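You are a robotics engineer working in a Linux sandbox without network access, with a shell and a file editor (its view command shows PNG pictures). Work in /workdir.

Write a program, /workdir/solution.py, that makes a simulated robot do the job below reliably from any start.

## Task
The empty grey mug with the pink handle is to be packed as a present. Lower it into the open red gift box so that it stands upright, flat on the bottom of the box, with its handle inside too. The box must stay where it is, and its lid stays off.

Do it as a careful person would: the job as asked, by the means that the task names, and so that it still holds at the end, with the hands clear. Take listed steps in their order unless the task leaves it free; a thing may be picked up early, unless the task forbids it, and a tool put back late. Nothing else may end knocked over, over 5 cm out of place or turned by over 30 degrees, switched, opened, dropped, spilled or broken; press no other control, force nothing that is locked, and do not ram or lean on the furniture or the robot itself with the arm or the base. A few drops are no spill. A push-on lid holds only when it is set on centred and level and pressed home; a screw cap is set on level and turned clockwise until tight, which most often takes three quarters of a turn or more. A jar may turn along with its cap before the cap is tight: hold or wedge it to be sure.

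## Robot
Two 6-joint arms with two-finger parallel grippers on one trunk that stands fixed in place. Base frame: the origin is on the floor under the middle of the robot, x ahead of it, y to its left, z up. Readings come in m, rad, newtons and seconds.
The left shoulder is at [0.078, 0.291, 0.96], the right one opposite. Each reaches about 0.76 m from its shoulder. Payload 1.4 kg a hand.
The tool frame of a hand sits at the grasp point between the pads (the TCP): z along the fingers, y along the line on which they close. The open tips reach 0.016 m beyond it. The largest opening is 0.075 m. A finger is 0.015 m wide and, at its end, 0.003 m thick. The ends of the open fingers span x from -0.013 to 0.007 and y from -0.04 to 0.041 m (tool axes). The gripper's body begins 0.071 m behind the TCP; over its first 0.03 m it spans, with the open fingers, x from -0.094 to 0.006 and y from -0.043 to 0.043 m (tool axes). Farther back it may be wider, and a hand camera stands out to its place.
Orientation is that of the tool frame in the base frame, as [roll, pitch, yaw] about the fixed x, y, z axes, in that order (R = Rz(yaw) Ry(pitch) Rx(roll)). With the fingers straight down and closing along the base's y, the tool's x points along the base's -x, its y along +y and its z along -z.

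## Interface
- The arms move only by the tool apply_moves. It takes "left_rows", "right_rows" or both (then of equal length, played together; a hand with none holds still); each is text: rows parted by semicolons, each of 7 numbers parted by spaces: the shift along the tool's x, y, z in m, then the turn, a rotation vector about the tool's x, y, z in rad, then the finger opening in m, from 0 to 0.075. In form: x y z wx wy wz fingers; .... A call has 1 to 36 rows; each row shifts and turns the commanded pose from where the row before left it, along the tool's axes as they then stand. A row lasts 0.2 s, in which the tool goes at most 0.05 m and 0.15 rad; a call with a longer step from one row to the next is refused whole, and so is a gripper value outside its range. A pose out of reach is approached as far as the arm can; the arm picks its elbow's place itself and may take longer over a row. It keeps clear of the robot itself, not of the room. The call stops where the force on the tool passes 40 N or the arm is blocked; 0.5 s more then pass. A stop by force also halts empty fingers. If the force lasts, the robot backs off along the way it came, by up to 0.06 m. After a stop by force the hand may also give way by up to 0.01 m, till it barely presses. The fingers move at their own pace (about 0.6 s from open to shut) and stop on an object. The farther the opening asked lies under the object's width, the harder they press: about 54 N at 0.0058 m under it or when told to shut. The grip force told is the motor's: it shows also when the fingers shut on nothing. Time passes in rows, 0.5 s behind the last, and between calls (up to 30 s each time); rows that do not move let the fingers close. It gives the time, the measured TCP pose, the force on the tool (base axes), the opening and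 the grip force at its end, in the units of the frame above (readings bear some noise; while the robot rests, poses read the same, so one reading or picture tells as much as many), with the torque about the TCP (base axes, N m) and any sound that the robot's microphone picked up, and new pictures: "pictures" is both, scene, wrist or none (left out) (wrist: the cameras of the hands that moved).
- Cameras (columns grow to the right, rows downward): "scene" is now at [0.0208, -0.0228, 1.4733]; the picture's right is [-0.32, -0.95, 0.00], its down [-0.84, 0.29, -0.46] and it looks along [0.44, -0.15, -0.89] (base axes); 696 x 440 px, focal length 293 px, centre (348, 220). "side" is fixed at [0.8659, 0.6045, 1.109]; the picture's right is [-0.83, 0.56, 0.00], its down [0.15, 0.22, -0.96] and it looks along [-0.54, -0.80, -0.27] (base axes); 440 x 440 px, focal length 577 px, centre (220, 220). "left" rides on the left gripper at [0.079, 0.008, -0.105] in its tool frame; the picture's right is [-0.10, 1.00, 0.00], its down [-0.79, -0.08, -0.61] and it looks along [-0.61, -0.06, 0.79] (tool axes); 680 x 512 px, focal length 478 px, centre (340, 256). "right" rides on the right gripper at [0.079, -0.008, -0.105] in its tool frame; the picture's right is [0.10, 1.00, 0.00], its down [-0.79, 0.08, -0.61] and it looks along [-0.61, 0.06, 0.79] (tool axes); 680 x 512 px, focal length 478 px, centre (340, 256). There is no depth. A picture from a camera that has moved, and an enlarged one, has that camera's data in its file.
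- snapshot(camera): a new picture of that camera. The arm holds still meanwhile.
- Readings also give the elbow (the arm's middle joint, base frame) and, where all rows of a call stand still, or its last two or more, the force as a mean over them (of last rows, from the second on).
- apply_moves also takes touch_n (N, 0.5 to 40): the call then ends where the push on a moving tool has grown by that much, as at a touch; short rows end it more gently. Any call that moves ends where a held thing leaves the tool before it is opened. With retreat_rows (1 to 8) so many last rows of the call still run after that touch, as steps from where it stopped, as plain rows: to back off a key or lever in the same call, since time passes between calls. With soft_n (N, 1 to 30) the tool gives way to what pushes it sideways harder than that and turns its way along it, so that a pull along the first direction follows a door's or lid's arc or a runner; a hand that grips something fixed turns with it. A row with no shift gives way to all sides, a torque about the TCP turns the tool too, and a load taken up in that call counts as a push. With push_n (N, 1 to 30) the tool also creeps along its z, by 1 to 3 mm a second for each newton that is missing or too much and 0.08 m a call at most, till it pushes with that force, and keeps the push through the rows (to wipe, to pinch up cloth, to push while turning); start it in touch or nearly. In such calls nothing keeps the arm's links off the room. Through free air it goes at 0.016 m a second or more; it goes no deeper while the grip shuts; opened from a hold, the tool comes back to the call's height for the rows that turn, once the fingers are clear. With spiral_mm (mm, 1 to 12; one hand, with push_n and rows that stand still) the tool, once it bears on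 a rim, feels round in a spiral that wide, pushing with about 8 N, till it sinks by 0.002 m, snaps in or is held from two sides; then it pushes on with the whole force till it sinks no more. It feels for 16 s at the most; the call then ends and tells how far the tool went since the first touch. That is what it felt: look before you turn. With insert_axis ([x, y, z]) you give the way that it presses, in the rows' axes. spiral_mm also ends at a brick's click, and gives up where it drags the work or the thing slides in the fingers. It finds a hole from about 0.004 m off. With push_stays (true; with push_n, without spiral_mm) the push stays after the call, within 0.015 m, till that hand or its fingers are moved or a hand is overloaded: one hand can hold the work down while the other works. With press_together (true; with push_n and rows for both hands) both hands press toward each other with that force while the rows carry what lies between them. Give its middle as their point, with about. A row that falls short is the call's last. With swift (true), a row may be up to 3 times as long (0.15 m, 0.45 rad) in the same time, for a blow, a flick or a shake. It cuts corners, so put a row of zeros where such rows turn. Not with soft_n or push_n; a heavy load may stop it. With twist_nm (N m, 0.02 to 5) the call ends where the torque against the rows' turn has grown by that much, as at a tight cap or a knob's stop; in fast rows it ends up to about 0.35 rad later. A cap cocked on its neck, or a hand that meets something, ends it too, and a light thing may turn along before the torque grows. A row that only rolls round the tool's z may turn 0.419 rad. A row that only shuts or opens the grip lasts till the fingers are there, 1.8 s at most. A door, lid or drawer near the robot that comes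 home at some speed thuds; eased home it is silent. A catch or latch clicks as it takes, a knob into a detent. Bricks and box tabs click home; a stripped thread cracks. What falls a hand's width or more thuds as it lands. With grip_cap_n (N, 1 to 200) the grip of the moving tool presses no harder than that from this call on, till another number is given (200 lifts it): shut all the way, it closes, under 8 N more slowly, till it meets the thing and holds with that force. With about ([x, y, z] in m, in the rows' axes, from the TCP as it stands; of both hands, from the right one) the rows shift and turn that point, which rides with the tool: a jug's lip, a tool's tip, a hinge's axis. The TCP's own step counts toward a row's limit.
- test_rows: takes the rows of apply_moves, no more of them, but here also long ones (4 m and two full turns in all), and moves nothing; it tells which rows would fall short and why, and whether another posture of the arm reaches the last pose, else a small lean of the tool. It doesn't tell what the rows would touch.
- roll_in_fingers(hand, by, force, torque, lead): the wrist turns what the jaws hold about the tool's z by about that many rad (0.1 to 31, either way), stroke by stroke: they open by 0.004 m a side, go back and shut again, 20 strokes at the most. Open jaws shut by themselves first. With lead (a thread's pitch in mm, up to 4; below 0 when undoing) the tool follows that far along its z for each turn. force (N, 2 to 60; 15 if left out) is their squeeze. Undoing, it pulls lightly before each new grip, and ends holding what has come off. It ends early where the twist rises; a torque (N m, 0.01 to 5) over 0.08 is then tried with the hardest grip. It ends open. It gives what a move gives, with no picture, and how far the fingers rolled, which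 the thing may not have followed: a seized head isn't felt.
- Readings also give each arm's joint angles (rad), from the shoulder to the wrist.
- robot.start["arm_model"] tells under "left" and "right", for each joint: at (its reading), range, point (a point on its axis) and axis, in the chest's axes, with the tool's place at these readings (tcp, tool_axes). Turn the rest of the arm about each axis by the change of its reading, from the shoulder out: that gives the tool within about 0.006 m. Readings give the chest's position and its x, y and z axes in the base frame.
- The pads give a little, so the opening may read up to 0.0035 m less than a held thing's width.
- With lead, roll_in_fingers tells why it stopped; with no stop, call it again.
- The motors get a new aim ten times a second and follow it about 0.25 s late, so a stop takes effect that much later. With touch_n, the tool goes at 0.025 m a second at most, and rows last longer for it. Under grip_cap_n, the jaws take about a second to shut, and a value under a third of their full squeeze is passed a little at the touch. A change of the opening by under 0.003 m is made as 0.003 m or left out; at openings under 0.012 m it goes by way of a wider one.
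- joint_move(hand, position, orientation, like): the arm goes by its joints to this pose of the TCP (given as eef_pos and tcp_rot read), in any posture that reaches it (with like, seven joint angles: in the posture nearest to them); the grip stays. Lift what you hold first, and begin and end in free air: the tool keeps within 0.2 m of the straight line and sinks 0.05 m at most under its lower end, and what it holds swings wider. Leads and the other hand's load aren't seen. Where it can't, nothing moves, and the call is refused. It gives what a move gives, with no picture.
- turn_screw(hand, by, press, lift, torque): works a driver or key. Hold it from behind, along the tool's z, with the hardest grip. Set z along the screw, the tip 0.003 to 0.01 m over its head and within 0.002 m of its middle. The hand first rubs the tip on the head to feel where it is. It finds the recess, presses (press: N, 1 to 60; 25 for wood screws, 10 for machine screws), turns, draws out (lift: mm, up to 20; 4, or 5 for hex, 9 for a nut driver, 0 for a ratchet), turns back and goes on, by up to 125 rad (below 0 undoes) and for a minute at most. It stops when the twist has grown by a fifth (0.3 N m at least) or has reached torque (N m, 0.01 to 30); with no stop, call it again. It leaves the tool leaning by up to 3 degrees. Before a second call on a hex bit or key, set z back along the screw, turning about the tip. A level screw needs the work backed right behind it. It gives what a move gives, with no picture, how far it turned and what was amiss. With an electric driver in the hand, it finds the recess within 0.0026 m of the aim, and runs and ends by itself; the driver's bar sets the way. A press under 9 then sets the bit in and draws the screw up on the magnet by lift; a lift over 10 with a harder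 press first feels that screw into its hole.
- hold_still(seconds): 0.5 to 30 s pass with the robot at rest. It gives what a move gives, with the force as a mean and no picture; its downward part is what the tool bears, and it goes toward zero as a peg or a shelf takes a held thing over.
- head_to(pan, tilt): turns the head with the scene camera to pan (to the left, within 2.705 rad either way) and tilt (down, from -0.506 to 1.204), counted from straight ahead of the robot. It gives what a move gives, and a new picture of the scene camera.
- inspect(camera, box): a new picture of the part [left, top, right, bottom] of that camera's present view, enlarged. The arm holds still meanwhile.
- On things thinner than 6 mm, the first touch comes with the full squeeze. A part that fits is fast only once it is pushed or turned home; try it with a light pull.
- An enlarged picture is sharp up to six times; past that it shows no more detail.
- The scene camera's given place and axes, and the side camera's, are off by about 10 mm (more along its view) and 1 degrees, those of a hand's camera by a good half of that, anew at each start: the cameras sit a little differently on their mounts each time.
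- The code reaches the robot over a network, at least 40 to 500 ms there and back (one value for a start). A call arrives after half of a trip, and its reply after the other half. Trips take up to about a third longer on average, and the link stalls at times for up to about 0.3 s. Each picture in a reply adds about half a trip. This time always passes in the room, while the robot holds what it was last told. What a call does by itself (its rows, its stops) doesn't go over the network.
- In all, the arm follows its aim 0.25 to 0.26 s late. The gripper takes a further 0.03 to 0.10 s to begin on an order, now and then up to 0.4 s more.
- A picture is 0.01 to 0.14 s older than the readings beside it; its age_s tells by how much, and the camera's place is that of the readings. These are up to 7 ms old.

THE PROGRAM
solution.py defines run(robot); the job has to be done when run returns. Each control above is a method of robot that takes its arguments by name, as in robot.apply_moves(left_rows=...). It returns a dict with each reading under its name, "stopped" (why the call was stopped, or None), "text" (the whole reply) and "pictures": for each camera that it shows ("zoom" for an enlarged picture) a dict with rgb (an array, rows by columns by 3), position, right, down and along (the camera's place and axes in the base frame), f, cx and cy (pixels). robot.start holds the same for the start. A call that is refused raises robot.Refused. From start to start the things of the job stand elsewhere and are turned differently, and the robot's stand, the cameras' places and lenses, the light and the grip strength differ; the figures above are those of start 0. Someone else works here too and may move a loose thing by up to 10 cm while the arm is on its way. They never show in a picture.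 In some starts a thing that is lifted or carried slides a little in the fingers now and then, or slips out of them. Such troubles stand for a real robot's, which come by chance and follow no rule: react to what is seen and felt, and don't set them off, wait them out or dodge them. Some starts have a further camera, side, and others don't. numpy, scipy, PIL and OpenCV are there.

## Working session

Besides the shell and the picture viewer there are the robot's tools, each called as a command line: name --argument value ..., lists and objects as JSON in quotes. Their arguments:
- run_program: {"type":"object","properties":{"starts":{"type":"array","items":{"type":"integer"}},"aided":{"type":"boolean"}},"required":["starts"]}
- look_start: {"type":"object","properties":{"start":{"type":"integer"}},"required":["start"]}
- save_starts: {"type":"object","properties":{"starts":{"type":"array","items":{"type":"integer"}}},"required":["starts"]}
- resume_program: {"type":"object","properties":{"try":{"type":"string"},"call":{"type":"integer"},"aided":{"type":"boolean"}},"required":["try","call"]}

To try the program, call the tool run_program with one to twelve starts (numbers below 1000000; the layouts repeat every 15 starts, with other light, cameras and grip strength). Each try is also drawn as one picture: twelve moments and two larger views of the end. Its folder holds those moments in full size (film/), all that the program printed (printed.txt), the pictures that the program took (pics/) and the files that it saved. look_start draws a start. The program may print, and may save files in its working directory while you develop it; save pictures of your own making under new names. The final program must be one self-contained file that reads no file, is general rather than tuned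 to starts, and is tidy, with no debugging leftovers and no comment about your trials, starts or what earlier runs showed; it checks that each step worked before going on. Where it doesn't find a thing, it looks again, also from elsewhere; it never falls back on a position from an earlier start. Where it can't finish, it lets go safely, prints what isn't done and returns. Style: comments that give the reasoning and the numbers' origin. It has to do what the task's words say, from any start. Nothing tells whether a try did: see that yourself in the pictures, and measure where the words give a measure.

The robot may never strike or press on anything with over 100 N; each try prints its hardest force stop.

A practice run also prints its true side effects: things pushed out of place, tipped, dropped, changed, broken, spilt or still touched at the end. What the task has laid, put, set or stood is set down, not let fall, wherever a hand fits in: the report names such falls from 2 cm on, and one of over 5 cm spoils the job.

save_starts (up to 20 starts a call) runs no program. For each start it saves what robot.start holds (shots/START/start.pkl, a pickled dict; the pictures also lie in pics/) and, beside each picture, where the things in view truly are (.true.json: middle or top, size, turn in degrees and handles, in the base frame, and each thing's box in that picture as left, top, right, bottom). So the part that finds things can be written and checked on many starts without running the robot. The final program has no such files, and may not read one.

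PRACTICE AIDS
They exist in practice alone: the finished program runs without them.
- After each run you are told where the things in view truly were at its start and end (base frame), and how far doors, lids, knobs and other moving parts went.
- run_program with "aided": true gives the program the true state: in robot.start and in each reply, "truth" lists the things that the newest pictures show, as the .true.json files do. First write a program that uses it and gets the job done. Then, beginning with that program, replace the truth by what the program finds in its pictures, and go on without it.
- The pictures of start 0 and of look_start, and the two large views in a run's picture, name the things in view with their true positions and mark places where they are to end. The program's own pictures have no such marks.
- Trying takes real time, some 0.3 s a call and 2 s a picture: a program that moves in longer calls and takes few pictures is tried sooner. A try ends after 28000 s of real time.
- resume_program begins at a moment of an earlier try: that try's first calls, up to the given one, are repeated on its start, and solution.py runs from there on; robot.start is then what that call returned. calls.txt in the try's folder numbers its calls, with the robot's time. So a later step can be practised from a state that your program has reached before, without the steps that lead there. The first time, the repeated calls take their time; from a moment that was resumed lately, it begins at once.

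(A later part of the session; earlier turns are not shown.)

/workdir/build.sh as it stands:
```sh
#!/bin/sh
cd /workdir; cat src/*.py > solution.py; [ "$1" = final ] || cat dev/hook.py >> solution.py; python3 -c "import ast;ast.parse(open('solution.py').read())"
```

```bash
cd /workdir && cat src/30_arm.py src/40_plan.py
```

```text
# ---------------------------------------------------------------------------
# The arms.  All goals are true poses, in the frame that the head camera sets;
# each arm keeps how its true pose differs from its reading.
# ---------------------------------------------------------------------------
OPEN = 0.075
POINTING_DOWN = np.diag([-1.0, 1.0, -1.0])
JOINT_STIFFNESS = (80.0, 80.0, 10.0)    # N m/rad of shoulder, elbow and wrist, from their sag under a load


class Trouble(Exception):
    """A step did not work as planned."""


def tool_axes(azimuth, tilt):
    """Fingers `tilt` from straight down towards `azimuth`, closing level across that way."""
    return turn(azimuth * UP) @ turn((0, -tilt, 0)) @ POINTING_DOWN


def between(a, b, share):
    return Pose(a.p + share * (b.p - a.p), turn(share * turn_vector(b.R @ a.R.T)) @ a.R)


class Link:
    """The robot, with its newest readings."""

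    def __init__(self, robot):
        self.robot, self.now = robot, dict(robot.start)

    def call(self, name, **arguments):
        try:
            reply = getattr(self.robot, name)(**arguments)
        except self.robot.Refused as refusal:
            raise Trouble("%s was refused (%s)" % (name, refusal))
        self.now.update(reply)
        return reply

    def picture(self, camera):
        return Picture(self.call("snapshot", camera=camera)["pictures"][camera])


class Arm:
    def __init__(self, link, side):
        self.link, self.side = link, side
        self.sign = 1 if side == "left" else -1
        self.opening = OPEN
        self.mount = None               # the camera in the tool frame
        self.forget()
        start = link.robot.start
        model = start["arm_model"][side]
        base, shoulder, _, elbow, wrist, swivel, roll = np.array(model["point"]) + start["chest position"]
        tool = Pose(np.add(model["tcp"], start["chest position"]), np.array(model["tool_axes"]).T)
        self.base = np.r_[base[:2], shoulder[2]]
        self.shoulder_out = np.linalg.norm(shoulder - self.base)
        self.upper, self.fore = np.linalg.norm(elbow - shoulder), np.linalg.norm(wrist - elbow)
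        # The last two axes cross in one point, which lies in the arm's upright plane.
        axes = np.array(model["axis"][5:7]).T
        cross = swivel + axes[:, 0] * np.linalg.lstsq(axes, roll - swivel, rcond=None)[0][0]
        self.cross, self.neck = tool.inward(cross), np.linalg.norm(cross - wrist)

    def reading(self):
        now = self.link.now
        return Pose(now[self.side + "_eef_pos"],
                    Rotation.from_euler("xyz", now[self.side + "_tcp_rot"]).as_matrix())

    def pose(self):
        return (self.reading() @ self.twist).shifted(self.offset)

    def as_read(self, pose):
        return pose.shifted(-self.offset) @ self.twist.inv()

    def width(self):
        return self.link.now[self.side + "_grip_width"]

    def joints_at(self, reading):
        """Shoulder and wrist joint for this tool pose, and the unit vector along the neck."""
        cross = reading.outward(self.cross)
        out = level(cross - self.base)
        neck = unit(out * (out @ reading.R[:, 2]) + UP * reading.R[2, 2])
        return self.base + self.shoulder_out * out, cross - self.neck * neck, neck

    def spare_reach(self, pose):
        """How far (m) the arm could stretch beyond this pose; below zero if it can't get there."""
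        reading = self.as_read(pose)
        shoulder, wrist, neck = self.joints_at(reading)
        span = np.linalg.norm(wrist - shoulder)
        spare = self.upper + self.fore - span
        if spare > 0:
            fold = np.arccos(np.clip((span ** 2 + self.fore ** 2 - self.upper ** 2) / (2 * span * self.fore), -1, 1))
            forearm = np.arcsin((wrist[2] - shoulder[2]) / span) - fold
            out = level(wrist - self.base)
            bend = forearm - np.arctan2(neck[2], neck @ out)
            swivel, roll = neck @ reading.R[:, 2], np.cross(np.cross(UP, out), neck) @ reading.R[:, 0]
            # The wrist's stops are at -74 and 102 degrees of bend, 88 of swivel and 118 of roll.
            if not -60 * DEG < bend < 86 * DEG or swivel < np.cos(72 * DEG) or roll < np.cos(104 * DEG):
                return -0.01
        return spare

    def screens(self, girth=0.022):
        """What this arm hides from the other cameras, with links of this half width."""
        shoulder, wrist, _ = self.joints_at(self.reading())
        elbow, joint = np.array(self.link.now[self.side + "_elbow"]), block(*[(-girth, girth)] * 3)
        links = [solid(np.vstack([joint + end, joint + elbow])) for end in (wrist, shoulder)]
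        return [(self.pose(), hand_solids(self.width()) + [solid(STALK), solid(HOUSING)]),
                (upright(np.zeros(3), 0), links)]

    def rows(self, goals, step, opening):
        """Rows from where the tool is read to be through these goals, in straight lines."""
        rows, here = [], self.reading()
        for goal in goals:
            goal = self.as_read(goal)
            swing = turn_vector(here.R.T @ goal.R)
            count = int(max(np.linalg.norm(goal.p - here.p) / step, np.linalg.norm(swing) / (3 * step))) + 1
            for i in range(count):
                shift = (goal.p - here.p) / count @ between(here, goal, i / count).R
                rows.append(" ".join("%.5f" % v for v in (*shift, *swing / count, opening)))
            here = goal
        return rows

    def play(self, rows, feeling=False):
        for i in range(0, len(rows), 36):
            stopped = self.link.call("apply_moves", **{self.side + "_rows": "; ".join(rows[i:i + 36])})["stopped"]
            if stopped and not (feeling and "force" in stopped):
                raise Trouble("the %s arm was stopped (%s)" % (self.side, stopped))

    def move(self, *goals, step=0.035, feeling=False):
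        """Go through the goals, `step` m a row.  While `feeling` for a touch, a stop by force is no trouble."""
        self.play(self.rows(goals, step, self.opening), feeling)

    def settle(self, goal, within=0.002, tries=3):
        """The soft joints come to rest some mm off: make up for that."""
        for _ in range(tries):
            here = self.pose()
            if np.linalg.norm(goal.p - here.p) < within and np.linalg.norm(turn_vector(goal.R @ here.R.T)) < DEG:
                break
            self.move(goal, step=0.01)

    def braced(self, goal, weight, at):
        """The goal to ask for so that the arm ends at `goal` while it takes up `weight` (N,
        below zero to give it off) that hangs at the point `at`."""
        shoulder, wrist, _ = self.joints_at(self.reading())
        axis = np.cross(level(wrist - self.base), UP)
        shift, swing = np.zeros(3), np.zeros(3)
        for joint, stiffness in zip((shoulder, self.link.now[self.side + "_elbow"], wrist), JOINT_STIFFNESS):
            bend = axis * (np.cross(at - joint, weight * UP) @ axis) / stiffness
            shift, swing = shift + np.cross(bend, goal.p - joint), swing + bend
        return Pose(goal.p + shift, turn(swing) @ goal.R)

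    def grip(self, opening):
        self.opening = opening
        self.play(["0 0 0 0 0 0 %.4f" % opening] * 3)

    def measure_mount(self):
        """The dark fingers vanish against anything dark: then turn to another background."""
        parked, fits = self.pose(), []
        for swing in (0, 0.4, -0.3):
            if swing:
                self.move(parked.turned(self.sign * swing * UP, parked.p))
            picture = self.link.picture(self.side)
            fits.append(find_mount(picture, self.reading().inv() @ picture.told, self.width()))
            if fits[-1][0] > 0.85:
                break
        self.mount = max(fits, key=lambda found: found[0])[1]

    def camera(self, doubts, screens):
        """A new picture of the hand's camera, expected where the hand is believed to be."""
        picture = self.link.picture(self.side)
        return Camera(self.pose() @ self.mount, doubts, [picture], screens,
                      own=(self.mount.inv(), hand_solids(self.width())))

    def learn(self, seen, in_hand):
        """Something that rides at `in_hand` was seen at `seen`: that tells where the hand is.
        Its error is kept as a turn at the wrist, which rides along, and a shift, which doesn't."""
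        reading, true = self.reading(), seen @ in_hand.inv()
        self.twist = upright(np.zeros(3), 0).turned(turn_vector(reading.R.T @ true.R), self.cross)
        self.offset = true.p - (reading @ self.twist).p

    def forget(self):
        self.twist, self.offset = upright(np.zeros(3), 0), np.zeros(3)

    def azimuth_to(self, point):
        return np.arctan2(point[1] - self.base[1], point[0] - self.base[0])

    def poised(self, point):
        """Over this point and clear of all things, with the wrist far from its stops."""
        return Pose(np.r_[point[:2], TABLE_Z + 0.22], tool_axes(self.azimuth_to(point), 45 * DEG))

    def park(self, wider=0.0):
        """Beside the head camera's view of the table, with the light floor behind the open fingers."""
        goal = Pose((0.23 - 0.6 * wider, self.sign * (0.45 + wider), 1.0), tool_axes(self.sign * 1.45, 0))
        if np.linalg.norm(self.pose().p - goal.p) > 0.04:
            self.opening = OPEN
            self.move(goal)


# ---------------------------------------------------------------------------
# Planning.  The mug is wider than the hand opens, so it is pinched by its wall.
# The arms reach it only with the hand tilted; the fingers then close across the
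# arm's direction, on the mug's left or right side, which also leaves the hand
# above the box.  How the hand is turned at each end sets the handle into a
# corner of the box, the only place where it has room to spare.
# ---------------------------------------------------------------------------
FINGER_TIP = np.array([0.0065, 0, 0.017])       # the lowest point of a tilted pad
APPROACH_OPENING = 0.045            # 20 mm of play on each side of the wall
ASTRIDE_OPENING = 0.068             # 6 mm under the flanks' width: shut farther, the fingers could ride up
RELEASE_OPENING = 0.020             # 5 mm a side more than a pinch reads
CARRY_HEIGHT = BOX_H + 0.036        # of the mug's foot: clears the box after a slide in the fingers
LOW_HEIGHT = 0.025                  # of the foot, while the mug is only moved across the table
TILTS = np.arange(20, 69, 4) * DEG  # beyond that the palm comes down to the box's rim
SWINGS = np.arange(-32, 33, 4) * DEG            # of the hand, away from its arm's own direction
NO_WAY = 1000.0                     # the cost of what can't be done
COMFORTABLE = 14.0                  # a plan up to this cost is carried out as it is
# At full stretch the arm shakes and sinks as it moves.  A plan keeps more reach in hand than
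# is asked once the hand's true place is known, so that a small surprise doesn't overthrow it.
PLANNED_SPARE, LEAST_SPARE = 0.016, 0.008


def grip_on(side, tilt):
    """The tool's pose on a mug whose x is the hand's azimuth; `side` is 1 on its left."""
    # The pad spans a chord of the wall.  Deeper than this, the chord is so long that the
    # pinch wedges itself loose; and it pushes the mug unless its middle is abreast of the axis.
    depth = np.interp(tilt / DEG, (36, 52, 68), (0.030, 0.023, 0.017))
    ahead = (depth * np.tan(tilt) - 0.012 * np.cos(tilt) + 0.001) / 2
    R = tool_axes(0, tilt)
    return Pose((ahead, side * MUG_BORE, MUG_H - depth) - R @ FINGER_TIP, R)


def hand_azimuth(tool):
    pointing = tool.R[:, 2] - tool.R[:, 0]          # at any tilt, one of the two points ahead
    return np.arctan2(pointing[1], pointing[0])


def pinch_poses(mug, held, mount):
    """The way to this grip: where the hand stands off, where its camera looks from close by,
    just over the wall, and on it.  It is laid out in the mug's frame."""
    grasp = held.inv()
    over = grasp.shifted((MUG_H + 0.022 - grasp.outward(FINGER_TIP)[2]) * UP)
    back = -heading(hand_azimuth(over))
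    # The camera has to see the rim as an oval, so from 35 mm above it and not looking up.
    dip = max(np.arccos(-over.R[2, 2]) - 56 * DEG, 4 * DEG)
    close_by = over.turned(dip * over.R[:, 1], over.p).shifted(0.02 * back - 0.025 * level(over.p))
    close_by = close_by.shifted(max(MUG_H + 0.035 - (close_by @ mount).p[2], 0) * UP)
    stand_off = close_by.shifted(0.09 * back + 0.022 * UP)
    # Beside a fallen mug the table is near: keep above it while the hand's place is in doubt.
    higher = fallen(mug) * UP
    return (mug @ stand_off).shifted(0.07 * higher), (mug @ close_by).shifted(0.05 * higher), mug @ over, mug @ grasp


def finger_points(opening):
    """The backs of both fingers along their two edges, in the tool frame."""
    behind = np.linspace(-0.017, 0.05, 14)
    thickness = np.interp(behind, (-0.017, 0.0097, 0.0217, 0.05), (0.002, 0.0067, 0.012, 0.025))
    far_edge = np.interp(behind, (-0.017, -0.0078, 0.0097, 0.05), (-0.004, -0.0131, -0.0245, -0.06))
    return np.vstack([np.c_[x, side * (opening / 2 + thickness), -behind]
                      for x in (np.full(14, 0.0075), far_edge) for side in (-1, 1)])


# The lowest parts of a tilted hand behind its fingers: the camera and the palm's front edge.
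HAND_POINTS = np.vstack([block((0.076, 0.089, 0.102), (-0.022, 0, 0.022), (-0.135, -0.109)),
                         block((0.012,), (-0.05, -0.025, 0, 0.025, 0.05), (-0.055, -0.095))])
HANDLE_POINTS = handle_line(np.linspace(0, 6, 19))[0]
MUG_POINTS = np.vstack([MUG_R * heading(np.arange(0, 360, 7.5) * DEG)]
                       + [HANDLE_POINTS + HANDLE_TUBE * heading(a * DEG) for a in range(-90, 91, 45)])


def gap_to_box(points, box):
    """How far the nearest of these points stays from the outside of the box."""
    local = box.inward(points)
    return np.maximum(abs(local[:, :2]).max(1) - BOX_OUT, local[:, 2] - BOX_H).min()


def lowered_points(held):
    """All that goes below the box's rim, in the frame of a mug held at `held`."""
    fingers = held.inward(finger_points(RELEASE_OPENING))
    return np.vstack([MUG_POINTS, fingers[fingers[:, 2] < BOX_H - BOX_FLOOR + 0.005]])


def seat(box, yaw, points):
    """Where a mug with this yaw stands best in the box, and the play it then has each way."""
    flat = (points @ turn((yaw - box.yaw) * UP).T)[:, :2]
    low, high = flat.min(0), flat.max(0)
    return upright(box.outward(np.r_[-(low + high) / 2, BOX_FLOOR]), yaw), BOX_ROOM - (high - low).max() / 2


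def shortfall(value, least, ample):
    """The cost of a margin: none from `ample` on, 10 at `least`, no way under that."""
    return NO_WAY if value < least else 10 * max(0.0, (ample - value) / (ample - least)) ** 2


def reach_cost(arm, tool, lift, least=PLANNED_SPARE):
    return shortfall(min(arm.spare_reach(tool), arm.spare_reach(tool.shifted(lift * UP))), least, 0.045)


def swing_cost(swing):
    """Turned sideways, the camera behind the hand comes near whatever stands beside."""
    return (swing / (20 * DEG)) ** 2


def tilt_cost(tilt):
    """A steep hand pinches deeper and keeps its camera high."""
    return (max(tilt - 36 * DEG, 0) / (9 * DEG)) ** 2


def best_seat(arm, held, box, lift=CARRY_HEIGHT, least_spare=PLANNED_SPARE):
    """The cheapest way to stand a mug held like this in the box: (cost, the mug's pose)."""
    points = lowered_points(held)
    straight = arm.azimuth_to(box.p) - hand_azimuth(held.inv())
    best = (NO_WAY, None)
    for swing in SWINGS:
        mug, play = seat(box, straight + swing, points)
        cost = swing_cost(swing) + 2 * shortfall(play, 0.005, 0.014)
        if cost < best[0]:
            tool = mug @ held.inv()
            cost += (reach_cost(arm, tool, lift, least_spare)
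                     + shortfall(gap_to_box(tool.outward(HAND_POINTS), box), 0.008, 0.02))
            if cost < best[0]:
                best = (cost, mug)
    return best


def grasps(arms, mug, box, lift):
    """All ways to take the mug and raise it by `lift`, cheapest first: (cost, arm, held)."""
    found, fingers = [], finger_points(APPROACH_OPENING)
    for arm, side, tilt, swing in itertools.product(arms, (-1, 1), TILTS, SWINGS):
        tool = upright(mug.p, arm.azimuth_to(mug.p) + swing) @ grip_on(side, tilt)
        # A hand on the mug's outer side hides less from the head.
        cost = swing_cost(swing) + tilt_cost(tilt) + (side != arm.sign) + reach_cost(arm, tool, lift)
        if cost < NO_WAY:
            held = tool.inv() @ mug
            to_handle = np.linalg.norm(held.outward(HANDLE_POINTS)[:, None] - fingers, axis=2).min()
            hand = tool.outward(np.vstack([fingers, HAND_POINTS]))
            cost += shortfall(to_handle - HANDLE_TUBE, 0.008, 0.018) + shortfall(gap_to_box(hand, box), 0.008, 0.025)
            if cost < NO_WAY:
                found.append((cost, arm, held))
    return sorted(found, key=lambda way: way[0])


def best_packing(arms, mug, box):
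    """The cheapest way to take the mug and stand it in the box: (cost, arm, held)."""
    best = (NO_WAY, None, None)
    for cost, arm, held in grasps(arms, mug, box, CARRY_HEIGHT):
        if cost >= best[0]:
            break
        cost += best_seat(arm, held, box)[0]
        if cost < best[0]:
            best = (cost, arm, held)
    return best


def staging_places(arms, mug, box, table):
    """The five best free places for the mug: within easy reach of the arm nearest the box."""
    packer = min(arms, key=lambda arm: np.linalg.norm(arm.base - box.p))
    places, found = table.free_places(place_of(mug)), []
    # Within 0.52 m the arm reaches with ease; within 0.18 m of the box the hand has little room.
    cost = (np.maximum(np.linalg.norm((places - packer.base)[:, :2], axis=1), 0.52)
            + 2 * np.maximum(0.18 - np.linalg.norm(places - box.p, axis=1), 0)
            + 0.15 * np.linalg.norm(places - place_of(mug), axis=1))
    for place in places[np.argsort(cost)]:
        if all(np.linalg.norm(place - other) >= 0.035 for other in found):
            found.append(place)
    return found[:5]


def best_staging(arms, mug, box, table):
    """The cheapest way to stand the mug somewhere else and pack it from there:
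    (cost of both, arm, held, the mug's new pose)."""
    best, takes = (NO_WAY, None, None, None), grasps(arms, mug, box, LOW_HEIGHT)
    for place, swing in itertools.product(staging_places(arms, mug, box, table), (0, -20 * DEG, 20 * DEG)):
        moves = []
        for cost, arm, held in takes[:40]:
            staged = upright(place, arm.azimuth_to(place) + swing - hand_azimuth(held.inv()))
            moves.append((cost + swing_cost(swing) + reach_cost(arm, staged @ held.inv(), LOW_HEIGHT)
                          + passing_cost(held, mug, staged, box), arm, held, staged))
        cost, arm, held, staged = min(moves, key=lambda move: move[0], default=best)
        if 0.5 * cost < best[0] and cost < NO_WAY:      # half: a low carry asks less of the grip
            cost = 0.5 * cost + best_packing(arms, staged, box)[0]
            if cost < best[0]:
                best = (cost, arm, held, staged)
    return best


def passing_cost(held, start, end, box):
    """For how near mug and hand come to the box on a low way between these poses of the mug."""
    points = np.vstack([MUG_POINTS, held.inward(np.vstack([finger_points(RELEASE_OPENING), HAND_POINTS]))])
    gap = min(gap_to_box(between(start, end, share).outward(points), box) for share in (0.25, 0.5, 0.75, 1))
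    return shortfall(gap, 0.012, 0.03)


def rising_place(arm, held, mug, box, table):
    """Where the mug is best raised to go over the box's rim; up to there it is carried low.
    Held off its middle, a mug that slips swings towards the pinch and lands about its own
    radius that way, so that side needs room too: 5 cm to the box, the table's edge and all else."""
    aside, best = MUG_R * level(held.inv().p), (NO_WAY, None)
    for place in [mug.p, *table.free_places(mug.p)]:
        pose = upright(place, mug.yaw + arm.azimuth_to(place) - arm.azimuth_to(mug.p))
        gaps = np.array([gap_to_box(pose.outward(np.vstack([MUG_POINTS, MUG_POINTS + aside])), box),
                         table.room_at(pose.outward(aside)) - MUG_R])
        # A centimetre costs 1 on the high way, 0.4 on the low way, and 3 where room is missing.
        cost = 100 * (np.linalg.norm(place - box.p) + 0.4 * np.linalg.norm(place - mug.p)
                      + 3 * np.maximum(0.05 - gaps, 0).sum())
        if cost < best[0]:
            cost += 2 * reach_cost(arm, pose @ held.inv(), CARRY_HEIGHT, LEAST_SPARE)
            cost += 0 if place is mug.p else 2 * passing_cost(held, mug, pose, box)
            if cost < best[0]:
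                best = (cost, pose)
    if best[1] is None:
        raise Trouble("held like this, the mug can't be raised over the box's rim")
    return best[1]


def spread(corners):
    """Points all through the block with these corners, under 25 mm apart."""
    return block(*[np.linspace(a, b, int((b - a) / 0.025) + 2) for a, b in zip(corners.min(0), corners.max(0))])


WHOLE_HAND = np.vstack([finger_points(APPROACH_OPENING), *map(spread, (PALM, WRIST, STALK, HOUSING))])
WHOLE_MUG = np.vstack([MUG_POINTS, MUG_R * heading(np.arange(0, 360, 15) * DEG) + MUG_H * UP])


def crowding_cost(arm, tool, load, box, table):
    """For a hand that works low and on its side, with these points of its load: for how near
    it comes to its limits, the box, the table, and the other things, which are up to 55 mm high."""
    cost = shortfall(arm.spare_reach(tool), PLANNED_SPARE, 0.045)
    if cost >= NO_WAY:
        return cost
    wrist = arm.joints_at(tool)[1] + block(*[(-0.035, 0, 0.035)] * 3)
    points = np.vstack([tool.outward(WHOLE_HAND), wrist, *load])
    heights = points[:, 2] - TABLE_Z
    return (cost + shortfall(gap_to_box(points, box), 0.004, 0.03) + shortfall(heights.min(), 0.008, 0.025)
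            + shortfall(np.maximum(table.room_at(points, True), heights - 0.055).min(), 0.002, 0.02))


def righting_way(mug, stood):
    """The poses through which a lying mug is turned about its middle, with 25 mm of air under
    its corners, and brought over the place where it is to stand."""
    start, end = mug.shifted(0.05 * UP) @ MUG_MIDDLE, stood.shifted(0.04 * UP) @ MUG_MIDDLE
    return [between(start, end, share) @ MUG_MIDDLE.inv() for share in np.linspace(0, 1, 5)]


def best_righting(arms, mug, box, table):
    """The cheapest way to stand a lying mug up: (cost, arm, held, the mug's new pose).  It is the
    usual pinch, at the top of the wall or so far round from it that the hand comes from above."""
    takes, top = [], np.arctan2(mug.R[2, 1], mug.R[2, 0])
    for arm, side, tilt, roll in itertools.product(arms, (-1, 1), TILTS, np.arange(0, 57, 8) * DEG):
        held = (upright(np.zeros(3), top - side * (90 * DEG + roll)) @ grip_on(side, tilt)).inv()
        cost = tilt_cost(tilt) + max(crowding_cost(arm, pose, [], box, table)
                                     for pose in pinch_poses(mug, held, arm.mount))
        takes.append((cost, arm, held))
    best, places = (NO_WAY, None, None, None), staging_places(arms, mug, box, table) + [place_of(mug)]
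    for cost, arm, held in sorted(takes, key=lambda way: way[0]):
        if cost >= best[0]:
            break
        for (rank, place), swing in itertools.product(enumerate(places), (0, -25 * DEG, 25 * DEG)):
            stood = upright(place, arm.azimuth_to(place) + swing - hand_azimuth(held.inv()))
            total = cost + rank + swing_cost(swing) + max(
                crowding_cost(arm, pose @ held.inv(), [pose.outward(WHOLE_MUG)], box, table)
                for pose in righting_way(mug, stood))
            if total < best[0]:
                best = (total, arm, held, stood)
    return best


def astride_poses(mug, held):
    """As `pinch_poses`, for the open fingers that come down on both flanks of a fallen mug."""
    grasp = mug @ held.inv()
    over, back = grasp.shifted(0.028 * UP), -heading(hand_azimuth(grasp))
    # The camera has all of the mug in view from 10 cm back, with the hand tilted by 30 degrees at most.
    dip = max(np.arccos(-over.R[2, 2]) - 30 * DEG, 0)
    close_by = over.turned(dip * over.R[:, 1], over.outward(FINGER_TIP)).shifted(0.1 * back)
    return close_by.shifted(0.04 * back + 0.05 * UP), close_by, over, grasp


def best_turning(arms, mug, box, table):
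    """The cheapest way to lay a fallen mug somewhere else and stand it up from there:
    (cost of both, arm, held, the mug's new pose).  The open fingertips meet its wall 9 mm
    above its widest part, where friction holds it."""
    best, here, takes = (NO_WAY, None, None, None), place_of(mug), []
    for arm, end, tilt in itertools.product(arms, (0, np.pi), TILTS):
        R = tool_axes(opening_of(mug) + end, tilt)
        held = Pose(here + (MUG_R + 0.009) * UP - R @ FINGER_TIP, R).inv() @ mug
        takes.append((max(crowding_cost(arm, pose, [], box, table) for pose in astride_poses(mug, held)), arm, held))
    for place, angle in itertools.product(staging_places(arms, mug, box, table) + [here],
                                          np.arange(-100, 101, 20) * DEG):
        laid = mug.turned(angle * UP, here).shifted(place - here)
        way = [between(mug, laid, share).shifted(LOW_HEIGHT * UP) for share in (0.25, 0.5, 0.75, 1)]
        cost, arm, held = min([(cost + max(crowding_cost(arm, pose @ held.inv(), [pose.outward(WHOLE_MUG)], box, table)
                                           for pose in way), arm, held)
                               for cost, arm, held in takes if cost < best[0]],
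                              key=lambda move: move[0], default=best[:3])
        if cost < best[0]:
            # Where it can't be stood up from there either, it helps if its opening has come round.
            progress = 60 + 30 * laid.R[0, 2] if laid.R[0, 2] < mug.R[0, 2] - 0.2 else NO_WAY
            cost += min(best_righting(arms, laid, box, table)[0], progress)
            if cost < best[0]:
                best = (cost, arm, held, laid)
        if best[0] < COMFORTABLE / 2:
            break
    return best


def lookout(arm, target, head):
    """Where this arm holds its camera to see the target from as far beside the head as it can,
    or None."""
    best, heads_view = (0, None), unit(target - head)
    # Look through the middle of the open fingers, 15 mm past their tips.
    gap = unit(np.array([0.0, 0.0, 0.032]) - arm.mount.p)
    ahead = tool_axes(0, 0) @ gap
    for azimuth, slope, distance in itertools.product(np.arange(-120, 121, 6) * DEG, np.arange(16, 41, 8) * DEG,
                                                      np.arange(0.4, 0.8, 0.04)):
        R = tool_axes(azimuth, 90 * DEG - slope - np.arctan2(ahead[0], -ahead[2]))
        view = R @ gap
        tool = Pose(target - distance * view - R @ arm.mount.p, R)
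        merit = np.linalg.norm(np.cross(view, heads_view)) / distance
        if (merit > best[0] and arm.sign * np.cross(view, heads_view)[2] > 0
                and abs(wrap(azimuth - arm.azimuth_to(tool.p))) < 70 * DEG
                and tool.p[2] > TABLE_Z + 0.21 and 0.045 < arm.spare_reach(tool) < 0.3):
            best = (merit, tool)
    return best[1]
```

```bash
cd /workdir && cat dev/ed.py && cat dev/hook.py && sed -n 205,222p src/50_job.py && ls runs | tail -30
```

```text
class F:
    def __init__(s,p): s.p='/workdir/'+p; s.s=open(s.p).read()
    def sub(s,a,b,n=1):
        assert a in s.s,a
        s.s=s.s.replace(a,b) if n==0 else s.s.replace(a,b,n); return s
    def cut(s,a,b,new):
        i=s.s.index(a); j=s.s.index(b,i) if b else len(s.s); s.s=s.s[:i]+new+s.s[j:]; return s
    def __enter__(s): return s
    def __exit__(s,t,*a):
        if t is None: open(s.p,'w').write(s.s)


# ======================= development hook =======================
import pickle as _pk, time as _tm, traceback as _tb
def _r(x,k=1e3,n=1): return np.round(np.asarray(x,float)*k,n).tolist()
class _Rec:
    def __init__(s,robot): s._r=robot; s.log=[]; s.start=robot.start; s.Refused=robot.Refused
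    def __getattr__(s,n):
        f=getattr(s._r,n)
        def g(**k):
            r=f(**k); s.log.append((n,k,r))
            if r.get('stopped') or 'sound' in r.get('text','') : print('   !!',len(s.log),n,r.get('stopped'),[l for l in r['text'].split('\n') if 'sound' in l or 'stop' in l])
            return r
        return g
_S={'n':0,'fits':[]}
import builtins as _bi
_det=open('detail.txt','w')
def print(*a):
    _bi.print(*a,file=_det,flush=True); t=str(a[0])
    if not t.startswith(('fit',' >','  ##','   !!')): _bi.print(*[str(x)[:150] if 'Traceback' not in t else x for x in a])
def _draw(cam,things,pic):
    im=pic.rgb[...,::-1].copy()
    for t in things:
        _,u,n,K=visible_marks(cam,pic,t,things)
        if not len(u): continue
        w=max(0.0009*pixels_per_metre(cam,pic,t),1.5); off,st=find_edges(pic,u,n,K,w)
        for p,o,s in zip(u,off,st): cv2.circle(im,tuple(np.round(p*8).astype(int)),9,(0,255,0) if s>3 and abs(o)<=w else (255,0,255),-1,cv2.LINE_AA,3)
    return im
_fit=fit
def fit(cameras,things,*a,**k):
    import sys
    _fit(cameras,things,*a,**k); who=sys._getframe(1).f_code.co_name; 
    if who in('best_fit','seeds','find_mount'): return
    _report(cameras,things,who)
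def _report(cameras,things,who):
    _S['n']+=1
    ims=[_draw(c,things,p) for c in cameras for p in c.pictures]; H=max(i.shape[0] for i in ims)
    cv2.imwrite('fit%03d_%s.jpg'%(_S['n'],who),np.hstack([np.pad(i,((0,H-i.shape[0]),(0,0),(0,0))) for i in ims]),[1,90])
    s='fit%03d c%d %s'%(_S['n'],len(_S['rec'].log),who)
    for t in things:
        s+=' | '+' '.join('%.2f/%d'%agreement(c,t,things) for c in cameras)
        if t.doubt[0]>1e-5: s+=' p%s y%.0f l%.1f d%s'%(_r(t.p),t.yaw/DEG,t.lean/DEG,_r(t.p-t.expected.p))
    for c in cameras:
        if c.doubt[0]>1e-5: s+=' | cam%s %s'%(_r(c.p-c.expected.p,n=0),_r(turn_vector(c.R@c.expected.R.T),1/DEG))
    print(s)
_bf=best_fit
def best_fit(cameras,things,*a,**k):
    import sys
    r=_bf(cameras,things,*a,**k); _report(cameras,things,sys._getframe(3).f_code.co_name); return r
_fm=find_mount
def find_mount(p,told,o):
    r=_fm(p,told,o); print('fit mount %.2f'%r[0],_r(r[1].p-told.p)); return r
def _wrap(cls,name,after=None):
    f=getattr(cls,name)
    def g(self,*a,**k):
        try: r=f(self,*a,**k)
        except Trouble as e: print('  ##',name,'trouble:',e); raise
        if after: after(self,r,*a,**k)
        return r
    setattr(cls,name,g)
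def _truth(link): return [(t['name'][-3:],t['centre'],t['yaw'],t['tilt'],t['foot_top_z'][0]) for t in link.now.get('truth',[]) if t['name'] in('mug','gift box') and 'centre' in t]
def _true(link):
    T={t['name']:t for t in link.now.get('truth',[]) if 'centre' in t}
    if 'mug' not in T or 'gift box' not in T: return ''
    m,b=T['mug'],T['gift box']; w=(m['yaw']+20)*DEG
    M=upright(np.array(m['centre'])-.0192*heading(w-20*DEG+12*DEG)*0-.0192*heading(w-17*DEG),w); B=upright(b['centre'],b['yaw']*DEG)
    return 'TRUE mug %s y%.0f tilt %s foot %.0f box %s y%.0f clear %.0f'%(_r(m['centre'][:2],n=0),m['yaw'],m['tilt'],m['foot_top_z'][0]*1e3-750,_r(b['centre'][:2],n=0),b['yaw'],(BOX_ROOM-abs((B.inv()@M).outward(MUG_POINTS)[:,:2]).max())*1e3)
def _state(tag):
    def f(j,r,*a,**k):
        if j.arm is None or j.held is None: print(' >',tag); return
        m=j.in_hand(); b=j.box.inv()@m
        print(' >',tag,'c%d t%.0f'%(len(_S['rec'].log),j.link.now['clock']),'mug',_r(m.p,n=0),'inbox',_r(b.p),'yaw %.0f lean %.1f'%(b.yaw/DEG,b.lean/DEG),'w %.1f'%(j.arm.width()*1e3),'Fz',j.link.now[j.arm.side+'_wrist_force'][2],'spare %.0f'%(j.arm.spare_reach(j.arm.pose())*1e3),*(['off',_r(m.p-a[0].p)] if a and isinstance(a[0],Pose) else []),_true(j.link))
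    return f
for _n in('approach','pinch','straddle','lift','carry','steer','let_go','watch'): _wrap(Job,_n,_state(_n))
_wrap(Job,'survey',lambda j,r:print(' > survey packed',j.packed(),*_truth(j.link)))
_bs=best_staging
def best_staging(arms,mug,box,table):
    r=_bs(arms,mug,box,table); im=cv2.cvtColor(np.clip(table.room*2500,0,255).astype(np.uint8),cv2.COLOR_GRAY2BGR); im[table.room==0]=(0,0,255)
    for q in table.free_places(mug.p): cv2.circle(im,tuple(((q[:2]-table.corner)/table.CELL).astype(int)),0,(0,160,0),-1)
    if r[1]:
        cv2.circle(im,tuple(((r[3].p[:2]-table.corner)/table.CELL).astype(int)),13,(255,0,0),1); G=mug@r[2].inv()
        print(' > staging cost %.1f %s tilt %.0f to'%(r[0],r[1].side,np.arccos(-G.R[2,2])/DEG),_r(r[3].p),'%.0f'%(r[3].yaw/DEG))
    else: print(' > no staging')
    cv2.imwrite('table%03d.png'%_S['n'],cv2.resize(im.transpose(1,0,2)[::-1,::-1],None,fx=2.5,fy=2.5))
    return r
_rp=rising_place
def rising_place(arm,held,mug,box,table):
    r=_rp(arm,held,mug,box,table); aside=MUG_R*level(held.inv().p)
    g=lambda q:'gap %.0f/%.0f room %.0f/%.0f spare %.0f'%(gap_to_box(q.outward(MUG_POINTS),box)*1e3,gap_to_box(q.outward(MUG_POINTS+aside),box)*1e3,table.room_at(q.p)*1e3,table.room_at(q.outward(aside))*1e3,arm.spare_reach((q@held.inv()).shifted(CARRY_HEIGHT*UP))*1e3)
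    print(' > rise at',_r((r.p-mug.p)[:2],n=0),'to box %.0f -> %.0f'%(np.linalg.norm(box.p-mug.p)*1e3,np.linalg.norm(box.p-r.p)*1e3),g(mug),'->',g(r)); return r
_br=best_righting
def best_righting(arms,mug,box,table):
    import sys
    if sys._getframe(1).f_code.co_name=='best_turning': return _br(arms,mug,box,table)
    t=_tm.process_time(); r=_br(arms,mug,box,table); _pk.dump((mug.p,mug.R,box.p,box.R,table.room,table.corner,table.hand_room),open('lying%03d.pkl'%_S['n'],'wb'))
    print('lying at',_r(place_of(mug),n=0),'opening %.0f'%(np.arctan2(mug.R[1,2],mug.R[0,2])/DEG),'handle %.0f'%(mug.yaw/DEG),'cost %.1f'%r[0],*([r[1].side,'tilt %.0f'%(np.arccos(-r[2].R[2,2])/DEG),'y_up %.0f'%(np.arccos(abs((mug@r[2].inv()).R[2,1]))/DEG),'to',_r(r[3].p,n=0)] if r[1] else []),'%.0fs'%(_tm.process_time()-t))
    return r
_bt=best_turning
def best_turning(arms,mug,box,table):
    r=_bt(arms,mug,box,table); print('turning cost %.1f'%r[0],*([r[1].side,'tilt %.0f'%(np.arccos(-(mug@r[2].inv()).R[2,2])/DEG),'to',_r(place_of(r[3]),n=0),'opening %.0f'%(opening_of(r[3])/DEG)] if r[1] else [])); return r
_bp=best_packing
def best_packing(arms,mug,box):
    import sys
    c,a,held=_bp(arms,mug,box)
    if a and sys._getframe(1).f_code.co_name!='best_staging':
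        G=mug@held.inv(); az=np.arctan2(G.R[1,2],G.R[0,2]); c2,m=best_seat(a,held,box)
        print(' > plan cost %.1f %s side %d tilt %.0f swing %.0f handle %.0f play %.1f'%(c,a.side,np.sign(np.cross(heading(az),G.p-mug.p)[2]),np.arccos(-G.R[2,2])/DEG,(az-a.azimuth_to(mug.p))/DEG,wrap(mug.yaw-az)/DEG,seat(box,m.yaw,lowered_points(held))[1]*1e3))
    return c,a,held
def _ser(x):
    if isinstance(x,Camera): return ('cam',x.p,x.R,x.doubt,[dict(rgb=p.rgb,f=p.f,cx=p.centre[0]+.5,cy=p.centre[1]+.5,position=p.told.p,right=p.told.R[:,0],down=p.told.R[:,1],along=p.told.R[:,2]) for p in x.pictures],[(q.p,q.R,s) for q,s in x.screens],(x.own[0].p,x.own[0].R,x.own[1]) if x.own else None,x.pivot and (x.pivot.p,x.pivot.R))
    if isinstance(x,Body): return ('body',x.p,x.R,x.doubt,x.marks.__name__)
    if isinstance(x,Pose): return ('pose',x.p,x.R)
    if isinstance(x,list) and x and isinstance(x[0],Pose): return ('list',[_ser(y) for y in x])
    return ('raw',x)
_S['dumps']=[]
def _dump(name):
    f=globals()[name]
    def g(*a):
        T=[r['truth'] for _,_,r in _S['rec'].log if r.get('truth')]
        _S['dumps'].append((name,len(_S['rec'].log),[_ser(x) for x in a],T[-2:])); return f(*a)
    globals()[name]=g
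for _n in('find_camera','find_held'): _dump(_n)
_run=run
def run(robot):
    rec=_S['rec']=_Rec(robot); t=_tm.process_time()
    try: _run(rec)
    except Exception: print(_tb.format_exc())
    finally:
        _pk.dump((rec.start,[(n,k,{a:b for a,b in r.items() if a!='pictures' or n=='head_to'}) for n,k,r in rec.log]),open('log.pkl','wb')); _pk.dump(_S['dumps'],open('dumps.pkl','wb')); print('calls',len(rec.log),'cpu %.0f'%(_tm.process_time()-t))
            raise Trouble("the arm doesn't reach the mug for this grip")
        return over, grasp

    def pinch(self, over, grasp):
        arm, axis = self.arm, self.mug.R[:, 2]
        arm.settle(over)
        arm.move(grasp, step=0.01)
        arm.settle(grasp, tries=4)
        if (arm.pose().p - grasp.p) @ axis > 0.006 or np.linalg.norm(arm.pose().p - grasp.p) > 0.011:
            raise Trouble("the fingers don't get down over the mug's wall")
        arm.grip(0.0)
        for higher in (0.002, 0.004):
            if arm.width() > 0.0096:    # the pads sit askew or too deep, and would work loose
                arm.grip(RELEASE_OPENING)
                arm.settle(grasp.shifted(higher * axis), within=0.0015)
                arm.grip(0.0)
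        self.note_grip()

030_start86
030_start87
030_start88
031_start87
032_start100
032_start89
032_start90
032_start91
032_start92
032_start93
032_start94
032_start95
032_start96
032_start97
032_start98
032_start99
033_start87
034_start211
035_start210
036_start59
037_start59
038_start59
039_start120
039_start121
039_start122
039_start123
039_start124
039_start125
039_start126
039_start127
```

```bash
cd /workdir && ./build.sh && tail -3 solution.py | cut -c1-120
```

```text
    except Exception: print(_tb.format_exc())
    finally:
        _pk.dump((rec.start,[(n,k,{a:b for a,b in r.items() if a!='pictures' or n=='head_to'}) for n,k,r in rec.log]),op
```

run_program --starts '[300,301,302,303,304,305,306,307,308,309,310,311]'

```text
start 300: the program ran to its end; ended at 192 s after 138 calls; force stops 0; side effects: none; picture: runs/040_start300/film.png
truly, at the start (base frame, m): mug middle [0.631, 0.139, 0.8], turned 161.0 degrees; gift box top [0.562, -0.088, 0.754], turned 52.0 degrees; gift box middle [0.562, -0.088, 0.798], turned 52.0 degrees; pen pot middle [0.59, -0.356, 0.799], turned -90.0 degrees; box lid middle [0.59, 0.33, 0.776], turned -90.0 degrees
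truly, at the end (base frame, m): mug middle [0.558, -0.083, 0.804], turned 171.0 degrees; gift box top [0.562, -0.088, 0.754], turned 52.0 degrees; pen pot middle [0.59, -0.356, 0.799], turned -90.0 degrees; box lid middle [0.59, 0.33, 0.776], turned -90.0 degrees
truly, parts that move: stapler arm turns from 0 (shut) to 9 (open) degrees: -0 at the start, -0 to -0 on the way, -0 at the end; ink pad lid turns from 0 (shut) to 180 (open) degrees: 180 at the start, 180 to 180 on the way, 180 at the end
Starting over: I can't see the mug in the hand.
Starting over: held like this, the mug doesn't go into the box.
Done: the mug stands in the box, handle inside, and the hands are clear.
calls 138 cpu 14

start 301: the program ran to its end; ended at 182 s after 115 calls; force stops 0; side effects: none; picture: runs/040_start301/film.png
truly, at the start (base frame, m): mug middle [0.667, 0.09, 0.8], turned -133.0 degrees; gift box top [0.592, -0.109, 0.754], turned -150.0 degrees; gift box middle [0.592, -0.109, 0.798], turned -150.0 degrees; box lid middle [0.64, 0.28, 0.776], turned -90.0 degrees
truly, at the end (base frame, m): mug middle [0.589, -0.12, 0.804], turned -124.0 degrees
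truly, parts that move: stapler arm turns from 0 (shut) to 9 (open) degrees: -0 at the start, -0 to -0 on the way, -0 at the end; ink pad lid turns from 0 (shut) to 180 (open) degrees: 180 at the start, 180 to 180 on the way, 180 at the end
Starting over: the mug is no longer under the hand.
Done: the mug stands in the box, handle inside, and the hands are clear.
calls 115 cpu 19

start 302: the program ran to its end; ended at 120 s after 85 calls; force stops 0; side effects: none; picture: runs/040_start302/film.png
truly, at the start (base frame, m): mug middle [0.475, 0.152, 0.8], turned 71.0 degrees; gift box middle [0.609, -0.204, 0.798], turned -179.0 degrees; box lid middle [0.54, 0.33, 0.776], turned -90.0 degrees; pen pot middle [0.54, -0.501, 0.799], turned -90.0 degrees
truly, at the end (base frame, m): mug middle [0.622, -0.202, 0.804], turned 29.0 degrees; pen pot middle [0.54, -0.501, 0.799], turned -90.0 degrees; box lid middle [0.54, 0.33, 0.776], turned -90.0 degrees
truly, parts that move: stapler arm turns from 0 (shut) to 9 (open) degrees: -0 at the start, -0 to -0 on the way, -0 at the end; ink pad lid turns from 0 (shut) to 180 (open) degrees: 180 at the start, 180 to 180 on the way, 180 at the end; kitchen scale tare button slides from 0 (shut) to 2 (open) mm: -0 at the start, -0 to -0 on the way, -0 at the end; punch button slides from 0 (shut) to 6 (open) mm: -0 at the start, -0 to -0 on the way, -0 at the end
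Starting over: the mug is no longer under the hand.
Done: the mug stands in the box, handle inside, and the hands are clear.
calls 85 cpu 10

start 303: the program ran to its end; ended at 96 s after 77 calls; force stops 0; side effects: none; picture: runs/040_start303/film.png
truly, at the start (base frame, m): mug middle [0.509, -0.052, 0.8], turned -131.0 degrees; box lid middle [0.59, 0.28, 0.776], turned -90.0 degrees; gift box middle [0.599, -0.411, 0.798], turned 46.0 degrees; pen pot middle [0.59, -0.571, 0.799], turned -90.0 degrees
truly, at the end (base frame, m): mug middle [0.599, -0.407, 0.804], turned 154.0 degrees; gift box middle [0.599, -0.411, 0.799], turned 46.0 degrees; pen pot middle [0.59, -0.571, 0.799], turned -90.0 degrees; box lid middle [0.59, 0.28, 0.776], turned -90.0 degrees
truly, parts that move: ink pad lid turns from 0 (shut) to 180 (open) degrees: 180 at the start, 180 to 180 on the way, 180 at the end; stapler arm turns from 0 (shut) to 9 (open) degrees: -0 at the start, -0 to -0 on the way, -0 at the end
Done: the mug stands in the box, handle inside, and the hands are clear.
calls 77 cpu 8

start 304: the program ran to its end; ended at 177 s after 121 calls; force stops 0; side effects: none; picture: runs/040_start304/film.png
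truly, at the start (base frame, m): mug middle [0.634, 0.052, 0.8], turned -112.0 degrees; gift box middle [0.653, -0.156, 0.798], turned -41.0 degrees; pen pot middle [0.701, -0.35, 0.799], turned -90.0 degrees
truly, at the end (base frame, m): mug middle [0.653, -0.15, 0.804], turned 161.0 degrees
truly, parts that move: stapler arm turns from 0 (shut) to 9 (open) degrees: -0 at the start, -0 to -0 on the way, -0 at the end; ink pad lid turns from 0 (shut) to 180 (open) degrees: 180 at the start, 180 to 180 on the way, 180 at the end; punch button slides from 0 (shut) to 6 (open) mm: -0 at the start, -0 to -0 on the way, -0 at the end
Starting over: the mug is no longer under the hand.
Done: the mug stands in the box, handle inside, and the hands are clear.
calls 121 cpu 19

start 305: the program ran to its end; ended at 104 s after 87 calls; force stops 0; side effects: none; picture: runs/040_start305/film.png
truly, at the start (base frame, m): mug middle [0.617, 0.091, 0.8], turned 33.0 degrees; gift box middle [0.643, -0.128, 0.798], turned -88.0 degrees; box lid middle [0.64, 0.33, 0.776], turned -90.0 degrees
truly, at the end (base frame, m): mug middle [0.655, -0.124, 0.804], turned 29.0 degrees
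truly, parts that move: stapler arm turns from 0 (shut) to 9 (open) degrees: -0 at the start, -0 to -0 on the way, -0 at the end; ink pad lid turns from 0 (shut) to 180 (open) degrees: 180 at the start, 180 to 180 on the way, 180 at the end
Done: the mug stands in the box, handle inside, and the hands are clear.
calls 87 cpu 10

start 306: the program ran to its end; ended at 161 s after 104 calls; force stops 0; side effects: none; picture: runs/040_start306/film.png
truly, at the start (base frame, m): mug middle [0.632, 0.111, 0.8], turned -91.0 degrees; gift box middle [0.581, -0.166, 0.798], turned 164.0 degrees; pen pot middle [0.634, -0.35, 0.799], turned -90.0 degrees; box lid middle [0.59, 0.38, 0.776], turned -90.0 degrees
truly, at the end (base frame, m): mug middle [0.576, -0.159, 0.804], turned -173.0 degrees; box lid middle [0.59, 0.38, 0.776], turned -90.0 degrees
truly, parts that move: stapler arm turns from 0 (shut) to 9 (open) degrees: -0 at the start, -0 to -0 on the way, -0 at the end; ink pad lid turns from 0 (shut) to 180 (open) degrees: 180 at the start, 180 to 180 on the way, 180 at the end; kitchen scale tare button slides from 0 (shut) to 2 (open) mm: -0 at the start, -0 to -0 on the way, -0 at the end; punch button slides from 0 (shut) to 6 (open) mm: -0 at the start, -0 to -0 on the way, -0 at the end
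Done: the mug stands in the box, handle inside, and the hands are clear.
calls 104 cpu 13

start 307: the program ran to its end; ended at 109 s after 83 calls; force stops 0; side effects: none; picture: runs/040_start307/film.png
truly, at the start (base frame, m): mug middle [0.477, 0.16, 0.8], turned 153.0 degrees; gift box top [0.529, -0.164, 0.754], turned 121.0 degrees; gift box middle [0.529, -0.164, 0.798], turned 121.0 degrees; box lid middle [0.54, 0.38, 0.776], turned -90.0 degrees; pen pot middle [0.54, -0.319, 0.799], turned -90.0 degrees
truly, at the end (base frame, m): mug middle [0.531, -0.157, 0.804], turned 147.0 degrees; box lid middle [0.54, 0.38, 0.776], turned -90.0 degrees; pen pot middle [0.54, -0.319, 0.799], turned -90.0 degrees
truly, parts that move: stapler arm turns from 0 (shut) to 9 (open) degrees: -0 at the start, -0 to -0 on the way, -0 at the end; ink pad lid turns from 0 (shut) to 180 (open) degrees: 180 at the start, 180 to 180 on the way, 180 at the end
Starting over: the mug is no longer under the hand.
Done: the mug stands in the box, handle inside, and the hands are clear.
calls 83 cpu 10

start 308: the program ran to its end; ended at 170 s after 127 calls; force stops 0; side effects: none; picture: runs/040_start308/film.png
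truly, at the start (base frame, m): mug middle [0.576, 0.069, 0.8], turned 40.0 degrees; gift box middle [0.53, -0.105, 0.798], turned -144.0 degrees; pen pot middle [0.54, -0.337, 0.799], turned -90.0 degrees; box lid middle [0.54, 0.33, 0.776], turned -90.0 degrees
truly, at the end (base frame, m): mug middle [0.541, -0.1, 0.804], turned 58.0 degrees; pen pot middle [0.54, -0.337, 0.799], turned -90.0 degrees; box lid middle [0.54, 0.33, 0.776], turned -90.0 degrees
truly, parts that move: stapler arm turns from 0 (shut) to 9 (open) degrees: -0 at the start, -0 to -0 on the way, -0 at the end; ink pad lid turns from 0 (shut) to 180 (open) degrees: 180 at the start, 180 to 180 on the way, 180 at the end; kitchen scale tare button slides from 0 (shut) to 2 (open) mm: -0 at the start, -0 to -0 on the way, -0 at the end
Starting over: held like this, the mug doesn't go into the box.
Done: the mug stands in the box, handle inside, and the hands are clear.
calls 127 cpu 11

start 309: the program ran to its end; ended at 101 s after 79 calls; force stops 0; side effects: none; picture: runs/040_start309/film.png
truly, at the start (base frame, m): mug middle [0.557, 0.02, 0.8], turned -127.0 degrees; gift box middle [0.595, -0.158, 0.798], turned -137.0 degrees; box lid middle [0.59, 0.33, 0.776], turned -90.0 degrees
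truly, at the end (base frame, m): mug middle [0.59, -0.161, 0.804], turned -114.0 degrees; box lid middle [0.59, 0.33, 0.776], turned -90.0 degrees; pen pot middle [0.625, -0.4, 0.799], turned -90.0 degrees
truly, parts that move: ink pad lid turns from 0 (shut) to 180 (open) degrees: 180 at the start, 180 to 180 on the way, 180 at the end; stapler arm turns from 0 (shut) to 9 (open) degrees: -0 at the start, -0 to -0 on the way, -0 at the end; punch button slides from 0 (shut) to 6 (open) mm: -0 at the start, -0 to -0 on the way, -0 at the end
Done: the mug stands in the box, handle inside, and the hands are clear.
calls 79 cpu 5

start 310: the program ran to its end; ended at 341 s after 205 calls; force stops 0; side effects: none; picture: runs/040_start310/film.png
truly, at the start (base frame, m): mug middle [0.677, 0.061, 0.8], turned -70.0 degrees; box lid middle [0.64, 0.38, 0.776], turned -90.0 degrees; gift box middle [0.703, -0.146, 0.798], turned -131.0 degrees; pen pot middle [0.64, -0.478, 0.799], turned -90.0 degrees
truly, at the end (base frame, m): mug middle [0.704, -0.149, 0.804], turned -109.0 degrees
truly, parts that move: stapler arm turns from 0 (shut) to 9 (open) degrees: -0 at the start, -0 to -0 on the way, -0 at the end; ink pad lid turns from 0 (shut) to 180 (open) degrees: 180 at the start, 180 to 180 on the way, 180 at the end; kitchen scale tare button slides from 0 (shut) to 2 (open) mm: -0 at the start, -0 to -0 on the way, -0 at the end; punch button slides from 0 (shut) to 6 (open) mm: -0 at the start, -0 to -0 on the way, -0 at the end
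Starting over: the mug won't stay centred over the box.
Starting over: the arm doesn't get the mug high enough.
Done: the mug stands in the box, handle inside, and the hands are clear.
calls 205 cpu 36

start 311: the program ran to its end; ended at 93 s after 76 calls; force stops 0; side effects: none; picture: runs/040_start311/film.png
truly, at the start (base frame, m): mug middle [0.566, 0.118, 0.8], turned -78.0 degrees; gift box middle [0.6, -0.055, 0.798], turned 69.0 degrees; box lid middle [0.59, 0.28, 0.776], turned -90.0 degrees; pen pot middle [0.59, -0.377, 0.799], turned -90.0 degrees
truly, at the end (base frame, m): mug middle [0.601, -0.062, 0.804], turned -86.0 degrees; pen pot middle [0.59, -0.377, 0.799], turned -90.0 degrees
truly, parts that move: stapler arm turns from 0 (shut) to 9 (open) degrees: -0 at the start, -0 to -0 on the way, -0 at the end; ink pad lid turns from 0 (shut) to 180 (open) degrees: 180 at the start, 180 to 180 on the way, 180 at the end
Done: the mug stands in the box, handle inside, and the hands are clear.
calls 76 cpu 7
```

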